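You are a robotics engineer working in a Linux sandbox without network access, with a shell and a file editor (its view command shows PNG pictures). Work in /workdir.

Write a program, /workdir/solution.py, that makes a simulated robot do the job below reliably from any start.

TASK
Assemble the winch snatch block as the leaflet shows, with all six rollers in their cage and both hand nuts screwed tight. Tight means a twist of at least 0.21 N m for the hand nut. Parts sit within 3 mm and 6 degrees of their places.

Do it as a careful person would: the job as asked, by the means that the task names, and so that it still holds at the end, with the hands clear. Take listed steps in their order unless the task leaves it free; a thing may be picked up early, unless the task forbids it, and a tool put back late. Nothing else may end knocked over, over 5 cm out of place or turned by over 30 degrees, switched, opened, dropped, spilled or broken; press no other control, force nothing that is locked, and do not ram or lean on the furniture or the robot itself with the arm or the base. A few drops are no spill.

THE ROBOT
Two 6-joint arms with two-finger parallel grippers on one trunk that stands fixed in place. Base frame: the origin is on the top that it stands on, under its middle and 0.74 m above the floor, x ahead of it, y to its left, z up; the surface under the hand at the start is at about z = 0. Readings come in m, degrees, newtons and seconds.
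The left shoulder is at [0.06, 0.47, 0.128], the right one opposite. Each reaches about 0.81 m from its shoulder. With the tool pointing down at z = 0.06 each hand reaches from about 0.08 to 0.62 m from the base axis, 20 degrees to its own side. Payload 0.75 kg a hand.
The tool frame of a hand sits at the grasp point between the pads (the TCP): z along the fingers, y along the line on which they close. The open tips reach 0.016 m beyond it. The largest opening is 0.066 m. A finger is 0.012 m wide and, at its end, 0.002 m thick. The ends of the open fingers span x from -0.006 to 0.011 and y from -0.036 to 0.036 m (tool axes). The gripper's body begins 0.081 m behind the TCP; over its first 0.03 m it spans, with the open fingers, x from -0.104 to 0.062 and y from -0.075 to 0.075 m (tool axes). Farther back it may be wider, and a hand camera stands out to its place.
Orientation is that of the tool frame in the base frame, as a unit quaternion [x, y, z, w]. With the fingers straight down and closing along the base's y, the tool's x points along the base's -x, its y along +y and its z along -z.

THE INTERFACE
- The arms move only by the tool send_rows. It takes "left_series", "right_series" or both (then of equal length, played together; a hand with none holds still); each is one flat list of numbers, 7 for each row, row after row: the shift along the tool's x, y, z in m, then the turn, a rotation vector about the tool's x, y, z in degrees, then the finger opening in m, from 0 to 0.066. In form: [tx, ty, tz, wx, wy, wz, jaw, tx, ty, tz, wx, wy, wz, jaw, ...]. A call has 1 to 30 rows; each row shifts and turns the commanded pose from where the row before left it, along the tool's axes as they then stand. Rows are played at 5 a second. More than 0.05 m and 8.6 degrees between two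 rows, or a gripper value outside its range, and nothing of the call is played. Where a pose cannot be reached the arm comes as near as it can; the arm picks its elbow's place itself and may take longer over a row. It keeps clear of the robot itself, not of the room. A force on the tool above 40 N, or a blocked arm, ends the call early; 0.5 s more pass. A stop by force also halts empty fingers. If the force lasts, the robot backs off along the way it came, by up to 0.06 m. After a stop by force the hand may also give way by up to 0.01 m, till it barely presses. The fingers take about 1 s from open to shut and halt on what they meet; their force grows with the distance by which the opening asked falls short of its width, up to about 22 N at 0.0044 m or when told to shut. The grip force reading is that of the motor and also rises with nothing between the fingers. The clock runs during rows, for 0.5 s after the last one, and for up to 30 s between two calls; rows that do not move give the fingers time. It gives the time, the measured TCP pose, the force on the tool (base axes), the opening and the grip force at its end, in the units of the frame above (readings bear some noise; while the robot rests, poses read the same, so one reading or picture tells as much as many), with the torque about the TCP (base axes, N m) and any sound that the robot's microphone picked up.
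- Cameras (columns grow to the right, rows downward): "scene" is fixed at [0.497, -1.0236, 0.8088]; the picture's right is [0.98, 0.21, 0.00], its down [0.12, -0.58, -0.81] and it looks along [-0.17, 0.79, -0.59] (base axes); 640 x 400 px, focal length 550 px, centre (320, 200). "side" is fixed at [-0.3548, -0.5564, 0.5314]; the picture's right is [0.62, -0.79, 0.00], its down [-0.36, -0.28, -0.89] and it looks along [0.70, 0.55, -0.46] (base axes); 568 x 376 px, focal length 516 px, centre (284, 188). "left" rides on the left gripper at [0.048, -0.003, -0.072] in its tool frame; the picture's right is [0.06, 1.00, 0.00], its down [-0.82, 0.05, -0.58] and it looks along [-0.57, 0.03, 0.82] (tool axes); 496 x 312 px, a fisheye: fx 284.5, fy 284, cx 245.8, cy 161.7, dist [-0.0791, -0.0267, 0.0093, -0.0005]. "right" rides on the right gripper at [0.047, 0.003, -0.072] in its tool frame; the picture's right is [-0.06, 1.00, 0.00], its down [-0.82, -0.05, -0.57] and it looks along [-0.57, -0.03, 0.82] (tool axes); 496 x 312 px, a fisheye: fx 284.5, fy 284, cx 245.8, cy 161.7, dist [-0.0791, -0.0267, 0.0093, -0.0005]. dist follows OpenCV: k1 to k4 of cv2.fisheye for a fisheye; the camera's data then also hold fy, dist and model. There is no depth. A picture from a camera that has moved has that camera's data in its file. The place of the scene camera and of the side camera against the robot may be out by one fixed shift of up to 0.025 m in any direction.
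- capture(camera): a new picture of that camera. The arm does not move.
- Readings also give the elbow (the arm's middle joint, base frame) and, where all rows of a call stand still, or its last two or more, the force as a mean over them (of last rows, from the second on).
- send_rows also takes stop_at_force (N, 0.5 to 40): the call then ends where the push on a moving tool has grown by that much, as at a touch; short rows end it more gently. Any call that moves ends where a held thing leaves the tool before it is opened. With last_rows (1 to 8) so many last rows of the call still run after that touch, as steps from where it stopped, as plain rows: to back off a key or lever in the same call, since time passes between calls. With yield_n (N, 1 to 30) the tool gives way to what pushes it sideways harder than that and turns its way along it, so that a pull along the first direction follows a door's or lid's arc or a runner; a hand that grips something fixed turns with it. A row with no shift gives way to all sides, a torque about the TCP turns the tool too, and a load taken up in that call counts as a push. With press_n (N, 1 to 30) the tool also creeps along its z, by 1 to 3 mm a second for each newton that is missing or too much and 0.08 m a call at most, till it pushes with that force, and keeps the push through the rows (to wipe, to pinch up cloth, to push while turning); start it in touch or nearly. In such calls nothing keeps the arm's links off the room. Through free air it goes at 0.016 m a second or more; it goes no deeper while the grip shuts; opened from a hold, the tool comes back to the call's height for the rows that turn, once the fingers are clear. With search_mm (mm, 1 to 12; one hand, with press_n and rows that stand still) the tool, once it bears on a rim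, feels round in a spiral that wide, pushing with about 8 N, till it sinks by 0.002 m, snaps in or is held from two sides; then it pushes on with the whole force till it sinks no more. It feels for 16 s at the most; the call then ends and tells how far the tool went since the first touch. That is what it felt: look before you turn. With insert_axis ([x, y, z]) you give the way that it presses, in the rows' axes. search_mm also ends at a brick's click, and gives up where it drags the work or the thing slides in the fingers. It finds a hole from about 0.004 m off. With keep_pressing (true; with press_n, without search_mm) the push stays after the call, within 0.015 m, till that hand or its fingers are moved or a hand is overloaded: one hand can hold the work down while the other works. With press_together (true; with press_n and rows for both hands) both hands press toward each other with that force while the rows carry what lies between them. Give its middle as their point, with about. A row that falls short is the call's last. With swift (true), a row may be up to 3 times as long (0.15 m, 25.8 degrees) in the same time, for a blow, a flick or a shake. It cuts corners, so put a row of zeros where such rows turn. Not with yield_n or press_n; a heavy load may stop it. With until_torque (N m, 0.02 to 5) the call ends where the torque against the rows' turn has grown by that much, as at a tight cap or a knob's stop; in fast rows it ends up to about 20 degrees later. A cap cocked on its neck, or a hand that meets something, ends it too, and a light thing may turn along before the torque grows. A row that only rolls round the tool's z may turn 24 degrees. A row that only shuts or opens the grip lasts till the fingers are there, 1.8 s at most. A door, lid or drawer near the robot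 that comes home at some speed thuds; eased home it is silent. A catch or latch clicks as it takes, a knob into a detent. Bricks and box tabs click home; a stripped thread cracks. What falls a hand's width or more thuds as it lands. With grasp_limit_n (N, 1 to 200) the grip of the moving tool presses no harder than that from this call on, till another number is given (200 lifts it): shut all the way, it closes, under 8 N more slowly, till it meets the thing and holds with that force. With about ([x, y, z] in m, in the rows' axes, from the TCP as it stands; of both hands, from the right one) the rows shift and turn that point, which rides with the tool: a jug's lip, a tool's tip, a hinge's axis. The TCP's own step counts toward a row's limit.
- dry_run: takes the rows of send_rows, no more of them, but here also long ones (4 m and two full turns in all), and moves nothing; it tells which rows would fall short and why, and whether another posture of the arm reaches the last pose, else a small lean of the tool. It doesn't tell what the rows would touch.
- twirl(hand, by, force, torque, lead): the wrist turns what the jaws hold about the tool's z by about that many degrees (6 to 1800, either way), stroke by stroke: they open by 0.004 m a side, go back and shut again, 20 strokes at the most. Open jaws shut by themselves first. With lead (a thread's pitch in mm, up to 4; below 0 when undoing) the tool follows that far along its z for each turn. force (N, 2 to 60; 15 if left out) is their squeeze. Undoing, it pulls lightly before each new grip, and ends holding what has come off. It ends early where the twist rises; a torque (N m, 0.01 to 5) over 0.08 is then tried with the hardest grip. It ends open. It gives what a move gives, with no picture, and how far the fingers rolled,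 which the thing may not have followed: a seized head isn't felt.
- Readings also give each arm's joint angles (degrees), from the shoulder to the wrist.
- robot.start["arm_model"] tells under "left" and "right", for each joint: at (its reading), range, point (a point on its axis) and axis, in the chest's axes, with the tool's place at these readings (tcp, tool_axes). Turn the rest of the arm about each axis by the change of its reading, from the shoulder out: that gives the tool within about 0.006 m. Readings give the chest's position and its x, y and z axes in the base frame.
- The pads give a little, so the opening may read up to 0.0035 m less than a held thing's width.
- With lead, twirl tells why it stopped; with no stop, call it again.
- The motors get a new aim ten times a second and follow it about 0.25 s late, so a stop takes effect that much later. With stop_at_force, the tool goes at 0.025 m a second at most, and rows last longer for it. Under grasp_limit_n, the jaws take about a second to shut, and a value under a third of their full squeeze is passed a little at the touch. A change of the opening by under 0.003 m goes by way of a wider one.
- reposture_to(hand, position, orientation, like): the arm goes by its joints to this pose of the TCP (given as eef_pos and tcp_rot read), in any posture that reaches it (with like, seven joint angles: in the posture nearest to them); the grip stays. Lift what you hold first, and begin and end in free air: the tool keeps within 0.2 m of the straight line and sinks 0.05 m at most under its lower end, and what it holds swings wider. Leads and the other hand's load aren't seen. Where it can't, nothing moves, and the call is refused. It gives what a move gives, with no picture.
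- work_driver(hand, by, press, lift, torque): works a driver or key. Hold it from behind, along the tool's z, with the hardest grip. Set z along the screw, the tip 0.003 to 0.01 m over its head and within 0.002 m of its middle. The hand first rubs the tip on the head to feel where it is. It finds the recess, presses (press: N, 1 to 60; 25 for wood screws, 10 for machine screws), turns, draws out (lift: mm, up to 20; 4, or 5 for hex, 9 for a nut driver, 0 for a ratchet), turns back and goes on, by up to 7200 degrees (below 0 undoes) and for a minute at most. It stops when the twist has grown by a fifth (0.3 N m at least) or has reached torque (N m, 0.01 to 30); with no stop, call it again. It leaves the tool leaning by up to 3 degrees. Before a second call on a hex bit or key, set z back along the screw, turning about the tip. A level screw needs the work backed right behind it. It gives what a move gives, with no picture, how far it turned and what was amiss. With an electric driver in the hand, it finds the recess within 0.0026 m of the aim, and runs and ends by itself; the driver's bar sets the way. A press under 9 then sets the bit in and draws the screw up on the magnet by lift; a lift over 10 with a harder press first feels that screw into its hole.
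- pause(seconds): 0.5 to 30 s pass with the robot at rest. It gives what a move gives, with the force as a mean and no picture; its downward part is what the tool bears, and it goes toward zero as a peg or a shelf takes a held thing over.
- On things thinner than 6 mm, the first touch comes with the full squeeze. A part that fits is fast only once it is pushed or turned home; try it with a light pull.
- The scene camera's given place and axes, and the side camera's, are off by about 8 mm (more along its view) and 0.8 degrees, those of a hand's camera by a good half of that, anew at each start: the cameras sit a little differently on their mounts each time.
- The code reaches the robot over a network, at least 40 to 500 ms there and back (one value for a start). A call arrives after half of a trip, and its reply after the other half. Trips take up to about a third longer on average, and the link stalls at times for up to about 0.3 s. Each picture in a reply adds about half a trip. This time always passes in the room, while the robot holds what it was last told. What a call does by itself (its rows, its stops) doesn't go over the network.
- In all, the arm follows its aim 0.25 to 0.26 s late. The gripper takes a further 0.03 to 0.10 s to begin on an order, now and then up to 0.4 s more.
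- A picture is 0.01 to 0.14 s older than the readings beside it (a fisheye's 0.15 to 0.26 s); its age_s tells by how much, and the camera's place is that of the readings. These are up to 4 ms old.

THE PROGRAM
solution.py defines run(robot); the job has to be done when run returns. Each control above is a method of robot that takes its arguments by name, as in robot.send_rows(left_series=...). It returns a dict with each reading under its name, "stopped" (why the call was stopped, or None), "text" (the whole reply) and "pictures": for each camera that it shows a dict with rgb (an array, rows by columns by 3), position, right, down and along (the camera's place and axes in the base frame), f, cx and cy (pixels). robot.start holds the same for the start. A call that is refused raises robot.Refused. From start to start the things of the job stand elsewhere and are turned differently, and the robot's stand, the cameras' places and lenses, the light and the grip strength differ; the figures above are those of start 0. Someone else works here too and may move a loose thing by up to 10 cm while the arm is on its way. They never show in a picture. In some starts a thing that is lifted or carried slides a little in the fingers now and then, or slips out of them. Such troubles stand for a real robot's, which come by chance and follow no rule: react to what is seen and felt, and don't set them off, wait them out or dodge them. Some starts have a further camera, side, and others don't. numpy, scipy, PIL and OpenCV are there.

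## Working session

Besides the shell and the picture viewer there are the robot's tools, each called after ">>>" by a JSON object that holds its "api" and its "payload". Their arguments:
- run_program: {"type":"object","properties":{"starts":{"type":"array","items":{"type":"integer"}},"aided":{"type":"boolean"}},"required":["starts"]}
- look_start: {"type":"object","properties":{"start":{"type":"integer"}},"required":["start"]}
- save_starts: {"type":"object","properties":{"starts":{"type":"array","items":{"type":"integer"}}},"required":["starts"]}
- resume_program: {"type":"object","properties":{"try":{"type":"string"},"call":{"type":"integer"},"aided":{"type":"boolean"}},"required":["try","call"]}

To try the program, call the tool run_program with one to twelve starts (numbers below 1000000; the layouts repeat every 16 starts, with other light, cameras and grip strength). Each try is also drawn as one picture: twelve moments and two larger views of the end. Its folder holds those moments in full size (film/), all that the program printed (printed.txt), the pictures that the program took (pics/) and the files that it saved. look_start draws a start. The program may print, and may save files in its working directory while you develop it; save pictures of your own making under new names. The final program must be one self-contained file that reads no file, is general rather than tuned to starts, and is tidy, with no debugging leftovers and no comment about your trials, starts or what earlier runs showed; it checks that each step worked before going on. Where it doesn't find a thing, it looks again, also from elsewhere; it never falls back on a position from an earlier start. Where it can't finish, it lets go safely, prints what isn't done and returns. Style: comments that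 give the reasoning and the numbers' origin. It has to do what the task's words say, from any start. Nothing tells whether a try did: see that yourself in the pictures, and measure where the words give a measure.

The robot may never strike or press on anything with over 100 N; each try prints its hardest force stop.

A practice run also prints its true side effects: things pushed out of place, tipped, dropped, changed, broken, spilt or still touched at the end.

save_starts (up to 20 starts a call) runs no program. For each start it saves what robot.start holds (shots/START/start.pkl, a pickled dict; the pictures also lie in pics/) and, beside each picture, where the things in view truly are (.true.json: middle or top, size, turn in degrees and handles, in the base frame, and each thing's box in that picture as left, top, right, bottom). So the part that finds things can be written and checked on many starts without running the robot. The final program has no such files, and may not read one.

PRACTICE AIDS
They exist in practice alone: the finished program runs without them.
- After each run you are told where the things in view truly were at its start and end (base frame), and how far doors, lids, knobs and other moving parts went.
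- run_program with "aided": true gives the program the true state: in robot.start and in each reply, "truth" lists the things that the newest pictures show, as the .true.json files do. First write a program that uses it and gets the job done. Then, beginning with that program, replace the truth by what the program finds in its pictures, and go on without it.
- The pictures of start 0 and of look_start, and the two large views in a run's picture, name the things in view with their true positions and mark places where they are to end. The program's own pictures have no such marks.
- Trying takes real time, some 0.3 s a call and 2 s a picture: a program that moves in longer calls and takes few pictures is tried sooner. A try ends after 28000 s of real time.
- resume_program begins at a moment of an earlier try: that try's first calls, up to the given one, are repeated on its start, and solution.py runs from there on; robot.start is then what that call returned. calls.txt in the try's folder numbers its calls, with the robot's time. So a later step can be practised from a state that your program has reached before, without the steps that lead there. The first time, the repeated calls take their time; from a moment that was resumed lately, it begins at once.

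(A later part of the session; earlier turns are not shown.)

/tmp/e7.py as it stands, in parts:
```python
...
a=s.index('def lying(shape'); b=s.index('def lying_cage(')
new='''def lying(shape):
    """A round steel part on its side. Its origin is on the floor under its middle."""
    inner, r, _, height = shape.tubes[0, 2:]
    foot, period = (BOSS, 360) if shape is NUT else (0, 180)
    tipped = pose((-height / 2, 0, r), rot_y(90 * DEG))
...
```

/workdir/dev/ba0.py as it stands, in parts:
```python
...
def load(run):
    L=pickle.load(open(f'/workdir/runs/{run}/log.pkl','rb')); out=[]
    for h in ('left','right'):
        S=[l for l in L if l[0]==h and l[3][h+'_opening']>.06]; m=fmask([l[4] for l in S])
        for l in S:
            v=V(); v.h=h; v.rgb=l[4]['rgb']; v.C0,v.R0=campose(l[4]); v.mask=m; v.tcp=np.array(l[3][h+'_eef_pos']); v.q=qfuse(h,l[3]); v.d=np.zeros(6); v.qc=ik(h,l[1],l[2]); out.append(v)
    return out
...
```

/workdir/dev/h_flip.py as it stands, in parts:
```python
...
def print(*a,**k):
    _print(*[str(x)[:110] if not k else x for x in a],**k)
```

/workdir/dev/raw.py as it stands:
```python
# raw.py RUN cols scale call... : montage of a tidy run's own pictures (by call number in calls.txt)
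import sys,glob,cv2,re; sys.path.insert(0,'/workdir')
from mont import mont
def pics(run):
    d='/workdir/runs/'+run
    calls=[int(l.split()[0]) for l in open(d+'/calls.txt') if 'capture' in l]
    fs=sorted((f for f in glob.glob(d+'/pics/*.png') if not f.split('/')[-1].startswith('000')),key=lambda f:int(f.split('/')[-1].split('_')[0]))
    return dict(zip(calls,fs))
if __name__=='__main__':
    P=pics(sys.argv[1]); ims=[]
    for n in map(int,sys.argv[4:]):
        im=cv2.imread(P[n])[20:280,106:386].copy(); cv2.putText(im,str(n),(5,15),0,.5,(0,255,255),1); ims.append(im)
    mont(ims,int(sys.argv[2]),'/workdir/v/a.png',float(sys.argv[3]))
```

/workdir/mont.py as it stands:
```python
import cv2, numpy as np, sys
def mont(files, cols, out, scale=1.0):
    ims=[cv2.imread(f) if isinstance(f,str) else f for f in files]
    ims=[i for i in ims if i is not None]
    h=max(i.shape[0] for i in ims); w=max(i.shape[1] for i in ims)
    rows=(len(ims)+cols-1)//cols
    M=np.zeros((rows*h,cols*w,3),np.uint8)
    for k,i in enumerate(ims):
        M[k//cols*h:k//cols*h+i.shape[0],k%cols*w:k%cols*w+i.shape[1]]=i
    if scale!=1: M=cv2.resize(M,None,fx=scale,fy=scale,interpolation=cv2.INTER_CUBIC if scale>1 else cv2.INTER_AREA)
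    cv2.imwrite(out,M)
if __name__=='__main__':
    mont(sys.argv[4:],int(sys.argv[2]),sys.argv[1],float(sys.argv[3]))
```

View /workdir/v/a.png

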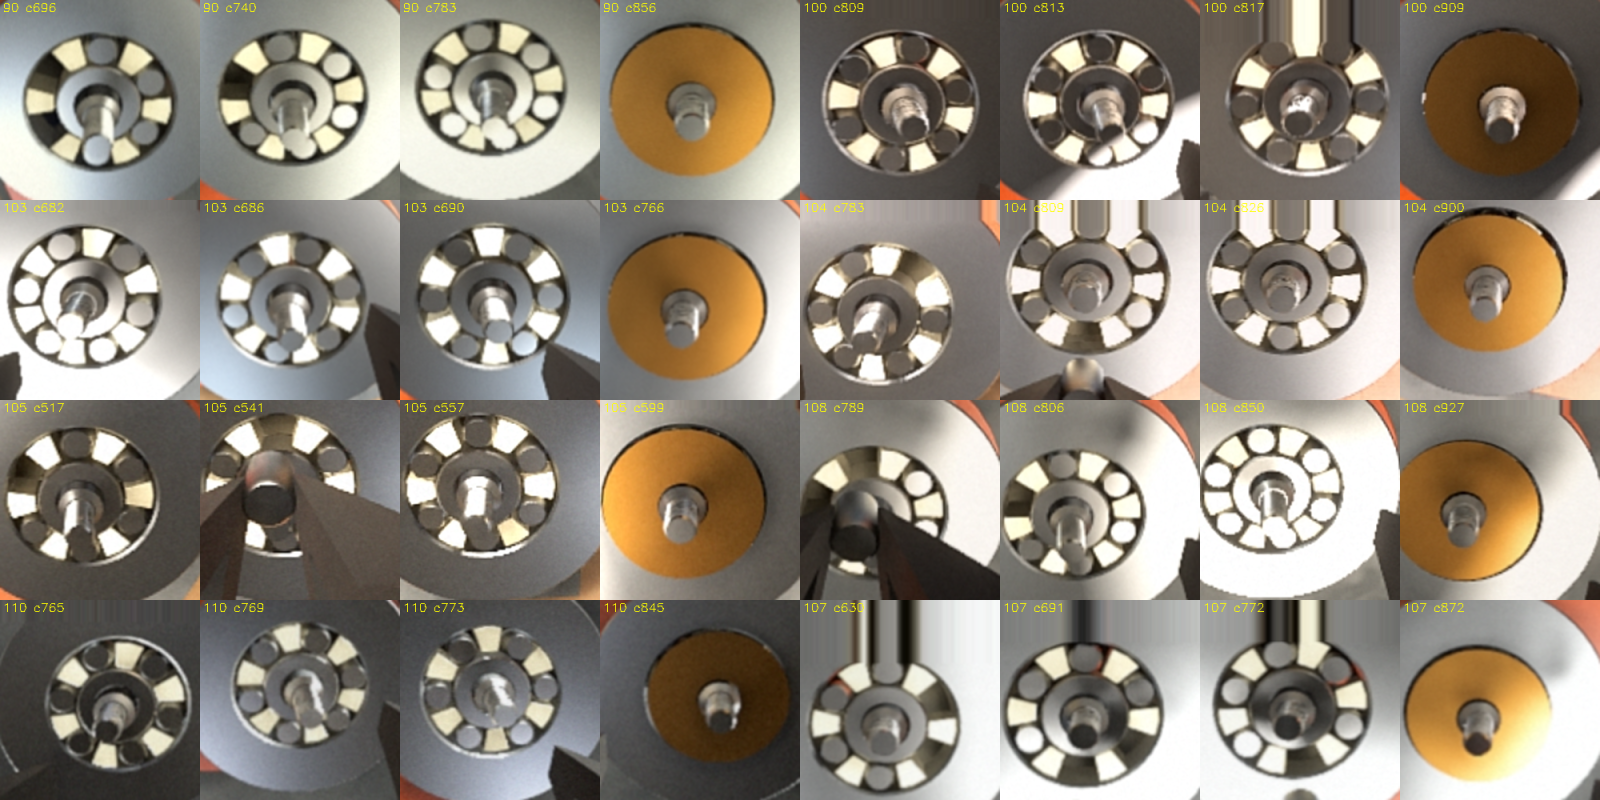

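```bash
cd /workdir && cat > /tmp/c17.py <<'E'
import sys,json,cv2,numpy as np; sys.path[:0]=['/workdir','/workdir/dev']
from mont import mont
import raw
ims=[]
for s in (90,104,101,102,107,108):
    P=raw.pics(f'033_start{s}'); K=list(P); Z=np.array([json.load(open(P[k][:-3]+'json'))['position'] for k in K])*1000
    i=next(i for i in range(28,len(K)-3) if all(222<Z[j,2]<256 for j in range(i,i+3)) and K[i+2]-K[i]<12)
    print(s,[(K[j],Z[j].round().astype(int).tolist()) for j in range(i-3,i+1)])
    for j in (i-3,i-2,i-1,i,i+2):
        im=cv2.imread(P[K[j]])[10:300,88:408].copy(); cv2.putText(im,f'{s} c{K[j]}',(3,14),0,.5,(0,255,255),1); ims.append(im)
mont(ims,5,'/workdir/v/a.png',.9)
E
python3 /tmp/c17.py; grep -h -i -E "stop|left the|thud" runs/033_start*/calls.txt | cut -d' ' -f4- | cut -c1-60 | sort | uniq -c | sort -rn | head
```

```text
90 [(365, [389, -107, 104]), (380, [222, 45, 154]), (385, [223, 45, 128]), (410, [186, 33, 241])]
104 [(661, [132, -182, 144]), (665, [129, -179, 108]), (680, [205, 24, 162]), (705, [189, 21, 237])]
101 [(651, [416, -311, 156]), (655, [420, -310, 122]), (685, [124, 73, 154]), (692, [185, -14, 241])]
102 [(288, [174, 56, 178]), (295, [431, -61, 145]), (301, [428, -64, 98]), (307, [405, -29, 236])]
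107 [(413, [385, 134, 143]), (425, [386, 130, 178]), (432, [430, -152, 155]), (438, [464, -86, 237])]
108 [(702, [420, -328, 120]), (732, [168, 90, 158]), (737, [167, 93, 119]), (743, [245, 15, 246])]
```

View /workdir/v/a.png

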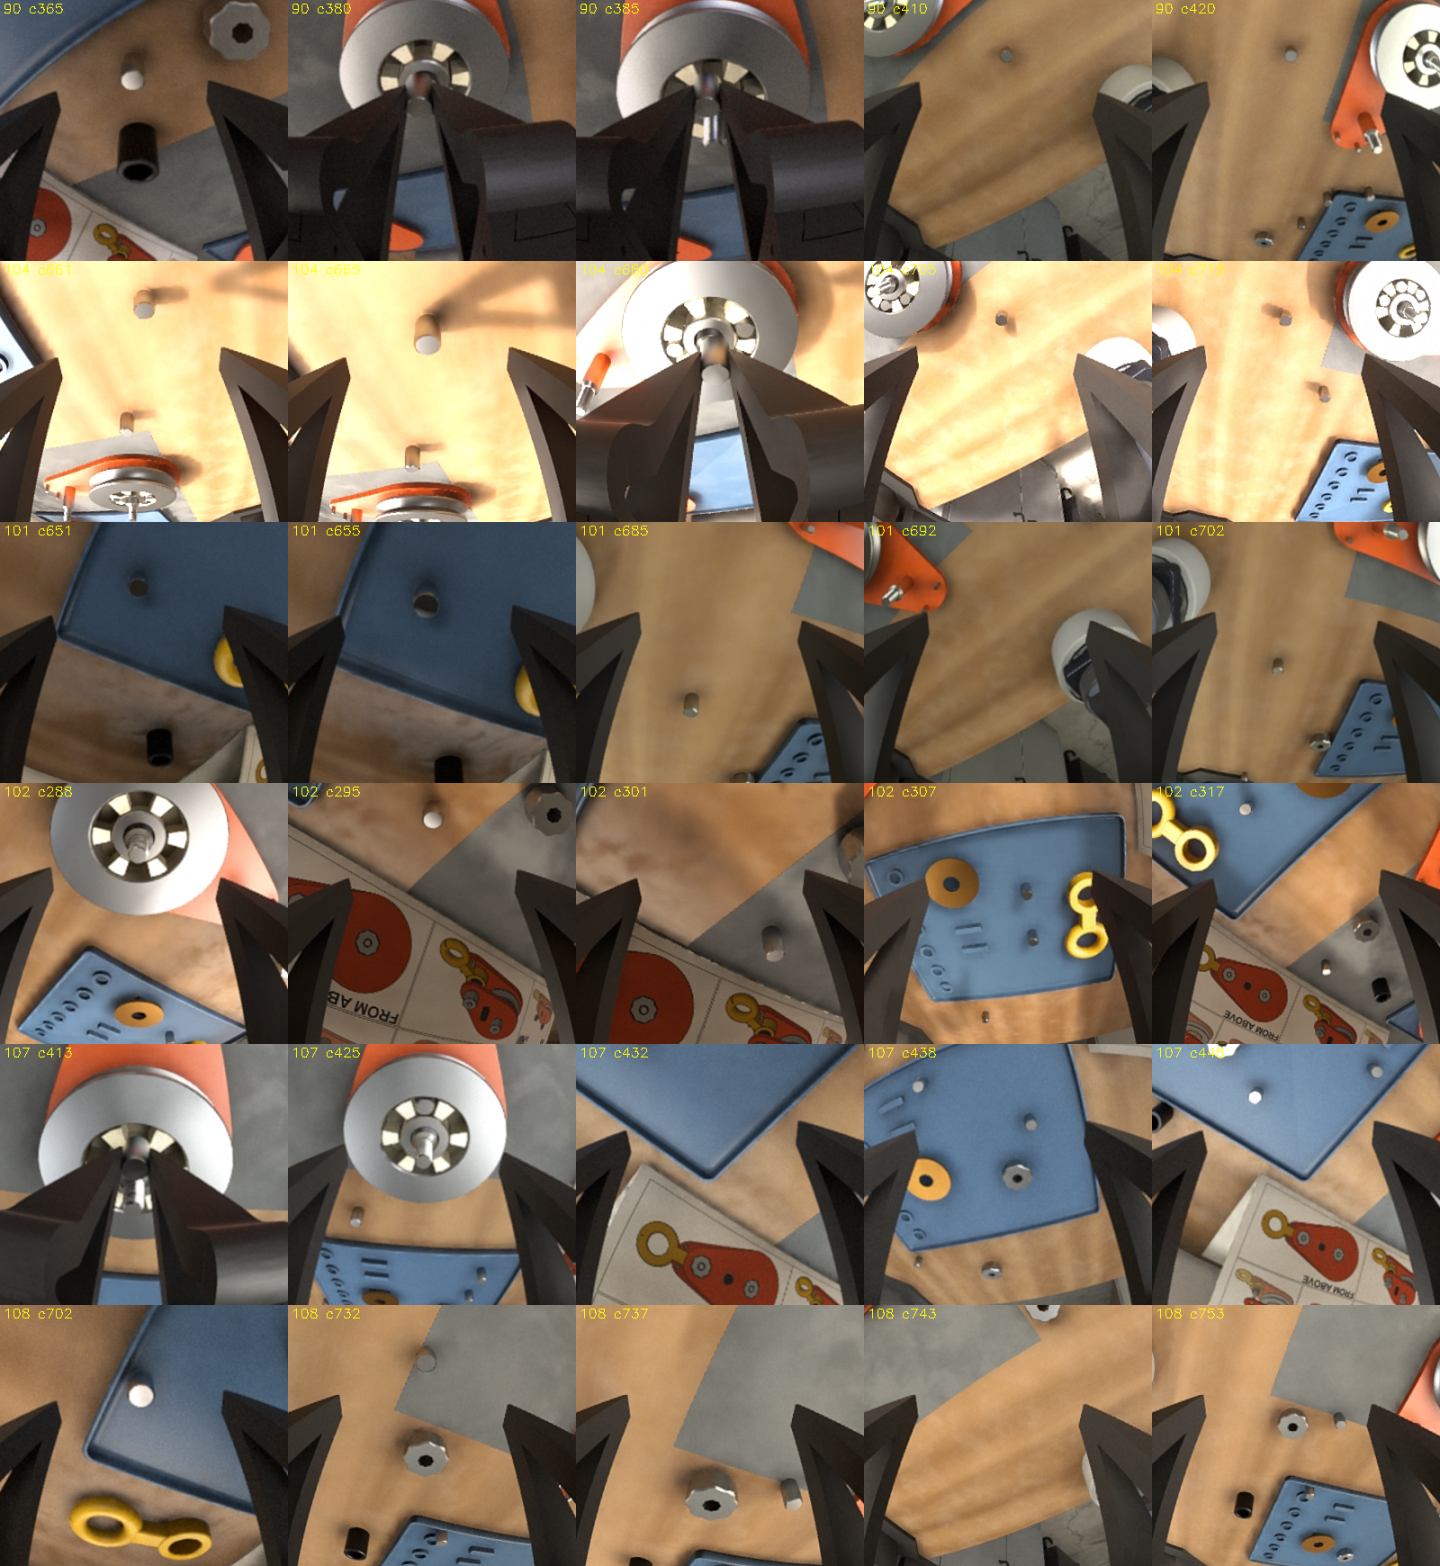

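```bash
cd /workdir; cmp solution.py dev/final_033.txt && echo same; grep -n -i -E "trial|earlier|\bruns?\b|layout|debug|truth|todo|\bstarts\b|print\(" solution.py | cut -c1-140; sed -n '/^class Arm/,/^# ------.*\(pict\|view\|camera\)/p' solution.py | head -230
```

```text
same
6:at there. The hand nuts are run down in strokes of the wrist until the twist is high enough.
394:# What parts an arm's readings from the truth, with the spread that each term may have.
598:        except self.robot.Refused:   # too long a way for a dry run; the move itself will tell
1998:        """The longest run of grips round a nut that there is room for, in clockwise order."""
2007:        runs = [list(run) for fits, run in itertools.groupby(hands, has_room) if fits]
2008:        return max(runs, key=len, default=[])
2048:        raise Setback("the hand nut does not run down")
2122:                print(f"Trying again, as {setback}.")
2144:def run(robot):
2151:        print("The snatch block is assembled, and both hand nuts are tight.")
2153:        print(f"Stopped, as {setback}. Not done: {', '.join(map(first, tasks))}.")
2157:        print(f"The hands could not be withdrawn, as {setback}.")
class Arm:
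    """Moves one hand to true poses, making up for the friction in its joints."""

    def __init__(self, robot, side):
        self.robot, self.side = robot, side
        self.linkage = Linkage(robot.start, side)
        self._take(robot.start)
        self.mount = inverse(self.read) @ camera_pose(robot.start["pictures"][side])
        self.aim = self.read        # the commanded pose, in the terms of the readings
        self.plan = self.hand       # the true pose that this command is meant to give
        self.lead = np.zeros(2)     # how far aside of a goal the plan has to lie to hit it
        self.sense = np.zeros(6)    # the way each joint was last driven, -1 to 1
        self.jaw = OPEN             # the commanded opening
        self.load = None            # the part in the fingers
        self.held = np.eye(4)       # its pose in the hand frame

    def _take(self, reply):
        self.reply = reply
        self.read = pose(np.array(reply[self.side + "_eef_pos"]) * 1000,
                         Rotation.from_quat(reply[self.side + "_tcp_rot"]).as_matrix()) @ HAND
        self.q = self.linkage.joints(self.read)
        self.opening = reply[self.side + "_opening"] * 1000

    @property
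    def hand(self):
        return self.linkage.true_pose(self.q)

    @property
    def tip(self):
        """The point, in the hand frame, that has to land exactly."""
        return self.held[:3, 3] if self.load else np.zeros(3)

    @property
    def push(self):
        """The upward force on the hand in N, the joints' friction included."""
        return self.reply[self.side + "_wrist_force"][2]

    @property
    def twist(self):
        """The torque in N m that resists a clockwise turn, the wrist's friction included."""
        return self.reply[self.side + "_torque"][2]

    def grips(self, width):
        """Whether the fingers are shut on something this wide; their pads give by up to 3.5 mm."""
        return self.jaw == 0 and width - 4 < self.opening < width + 2

    def bearing(self, position):
        offset = np.asarray(position)[:2] - self.linkage.shoulder[:2]
        return np.arctan2(offset[1], offset[0])

    def look(self):
        time.sleep(0.2)   # a picture is about that old, and must not show the arm still moving
        return View(self, self.robot.capture(camera=self.side)["pictures"][self.side])

    def _rows(self, aims):
        """Rows that lead the command through these poses, within the row limits."""
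        rows = []
        tools = [aim @ inverse(HAND) for aim in [self.aim, *aims]]
        for old, new in zip(tools, tools[1:]):
            twist = twist_between(old, new)
            count = 1 + int(max(length(twist[:3]) / 49, length(twist[3:]) / (8.5 * DEG)))
            for i in range(count):
                axes = nudged(old, twist * i / count)[:3, :3]
                rows.append([*(twist[:3] @ axes / count / 1000),
                             *(twist[3:] @ axes / count / DEG), self.jaw / 1000])
        return rows

    def _series(self, rows):
        return {self.side + "_series": [float(value) for row in rows for value in row]}

    def _play(self, rows, **options):
        for i in range(0, len(rows), 30):
            try:
                self._take(self.robot.send_rows(**self._series(rows[i:i + 30]), **options))
            except self.robot.Refused as refusal:
                raise Setback(f"the {self.side} arm refused a move: {refusal}") from refusal
            if self.reply["stopped"] or "out of reach" in self.reply["text"]:
                # After a stop the robot takes the measured pose for its command.
                self.aim, self.plan = self.read, self.hand
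                raise Setback(f"the {self.side} arm stopped: "
                              f"{self.reply['stopped'] or 'pose out of reach'}")

    def _send(self, aims):
        self._play(self._rows(aims))
        self.aim = aims[-1]

    def follow(self, path, rest=0):
        """Leads the hand through these poses, a row each.

        Where a joint reverses, its command jumps across the slack. Otherwise the wrist would
        start before the shoulder, and swing the fingers some 6 mm aside.
        """
        aims, goals = [], [self.linkage.readings_at(hand) for hand in (self.plan, *path)]
        for old, new in zip(goals, goals[1:]):
            self.sense = np.clip(self.sense + (new - old) / REVERSAL, -1, 1)
            aims.append(self.linkage.chain(new + self.linkage.lag(new, self.sense))[0])
        self.plan = path[-1]
        self._send(aims + aims[-1:] * rest)

    def admits(self, path):
        """Whether the robot finds that this path keeps the arm clear of its own body."""
        goals = map(self.linkage.readings_at, path[::-max(4, len(path) // 15)][::-1])
        aims = [self.aim] + [self.linkage.chain(q)[0] for q in goals]
        moves = [HAND @ inverse(old) @ new @ inverse(HAND) for old, new in zip(aims, aims[1:])]
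        rows = [[*m[:3, 3] / 1000, *rotvec(m[:3, :3]) / DEG, self.jaw / 1000] for m in moves]
        try:
            return "robot's body" not in self.robot.dry_run(**self._series(rows))["text"]
        except self.robot.Refused:   # too long a way for a dry run; the move itself will tell
            return True

    def roll(self, angle, **options):
        """Turns the wrist alone, anticlockwise as seen from above."""
        count = 1 + int(abs(angle) / (23.5 * DEG))
        self._play([[0, 0, 0, 0, 0, -angle / count / DEG, self.jaw / 1000]] * count, **options)
        turn = inverse(HAND) @ pose(axes=rot_z(-angle)) @ HAND
        self.aim, self.plan = self.aim @ turn, self.plan @ turn

    def polar(self, hand):
        """A pose as the arm has it: radius, bearing, height, roll and a lean vector."""
        bearing = self.bearing(hand[:3, 3])
        return np.r_[length(hand[:2, 3] - self.linkage.shoulder[:2]), bearing, hand[2, 3],
                     wrap(yaw_of(hand) - bearing), rotvec(rot_z(-yaw_of(hand)) @ hand[:3, :3])]

    def from_polar(self, radius, bearing, z, roll, *lean):
        return pose(self.linkage.shoulder * (1, 1, 0) + polar(radius, bearing, z),
                    rot_z(bearing + roll) @ rot(lean or (0, 0, 0)))

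    def within_reach(self, hand):
        """The pose, rolled, leant and shifted along the arm just as far as it needs to be."""
        radial = polar(1, self.bearing(hand[:3, 3]))
        # Leaning outwards eases a stretched arm, and inwards a cramped arm or a straight wrist.
        forearm, pitch = self.linkage.readings_at(hand)[3:5]
        side = 1 if self.polar(hand)[0] > 200 and pitch * np.cos(forearm) > 15 * DEG else -1
        for _ in range(30):
            roll = self.polar(hand)[3]
            wrist = wrap(self.linkage.readings_at(hand)[5] + roll) - roll
            hand = hand @ pose(axes=rot_z(wrist - np.clip(wrist, -FULL_ROLL, FULL_ROLL)))
            if self.linkage.reaches(hand):
                return hand
            hand = nudged(hand, side * np.r_[-2 * radial, np.cross(radial, (0, 0, 2 * DEG))])
        raise Setback(f"the {self.side} arm cannot reach a place")

    def way(self, stations, pace):
        """Poses from here through the stations, at so many mm a row.

        The way curves round the arm's foot, and the hand turns as its wrist allows.
        """
        path, stations = [], [self.plan, *stations]
        for start, end in zip(stations, stations[1:]):
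            old, new = self.polar(start), self.polar(end)
            change = new - old
            turn = np.hypot(change[1] + change[3], length(change[4:]))
            count = 1 + int(max(length(end[:3, 3] - start[:3, 3]) / pace, turn / (7.5 * DEG)))
            path += [self.from_polar(*at) for at in np.linspace(old, new, count + 1)[1:]]
        return [self.within_reach(hand) for hand in path]

    def miss(self, goal):
        return apply(goal, self.tip) - apply(self.hand, self.tip)

    def lower(self, goal, pace=4.0, free=0.0, steering=0.5):
        """Sinks to the goal, or until something holds it up; gives the height that is left.

        Each step takes up a share of the sideways miss. Within "free" mm from the start nothing
        is in the way, so the steps are long there. A touch shows in two ways at once: the hand
        falls behind its command, and the force grows, by about 1 N for each mm of that.
        """
        gap, behind = -self.miss(goal)[2], 0.0
        pushes = [4.0]   # what friction alone usually shows on the way down
        wary = max(gap - free, 0)
        while (gap > 0.6 and behind < 16
               and self.push < np.median(pushes) + (12 if behind < 2 else 5)):
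            step = max(np.clip(gap, 1, pace), 0.65 * (gap - wary))
            end = pose((*self.lead, self.plan[2, 3] - goal[2, 3] - step)) @ goal
            self.follow(self.way([end], max(2.1, step / 4)))
            miss = self.miss(goal)
            self.lead = np.clip(self.lead + steering * miss[:2], -6, 6)
            gap, behind = -miss[2], max(0.0, behind + min(step, pace) - 1.5 * (gap + miss[2]))
            pushes += [] if behind else [self.push]
        return gap

    def approach(self, goal):
        if self.lower(raised(goal, 0.6), free=np.inf) > 5:
            raise Setback(f"something is in the {self.side} hand's way")

    def rise(self, height):
        """Goes straight up, gently at first while the joints reverse."""
        height += self.hand[2, 3] - self.plan[2, 3]
        self.follow(self.way([raised(self.plan, z) for z in (2, 5, 10) if z < height]
                             + [raised(self.plan, height)], 12))

    def fingers(self, opening):
        self.jaw = float(np.clip(opening, 0, OPEN))
        self._send([self.aim] * 2)


# ---------------------------------------------------------------------------- pictures
```

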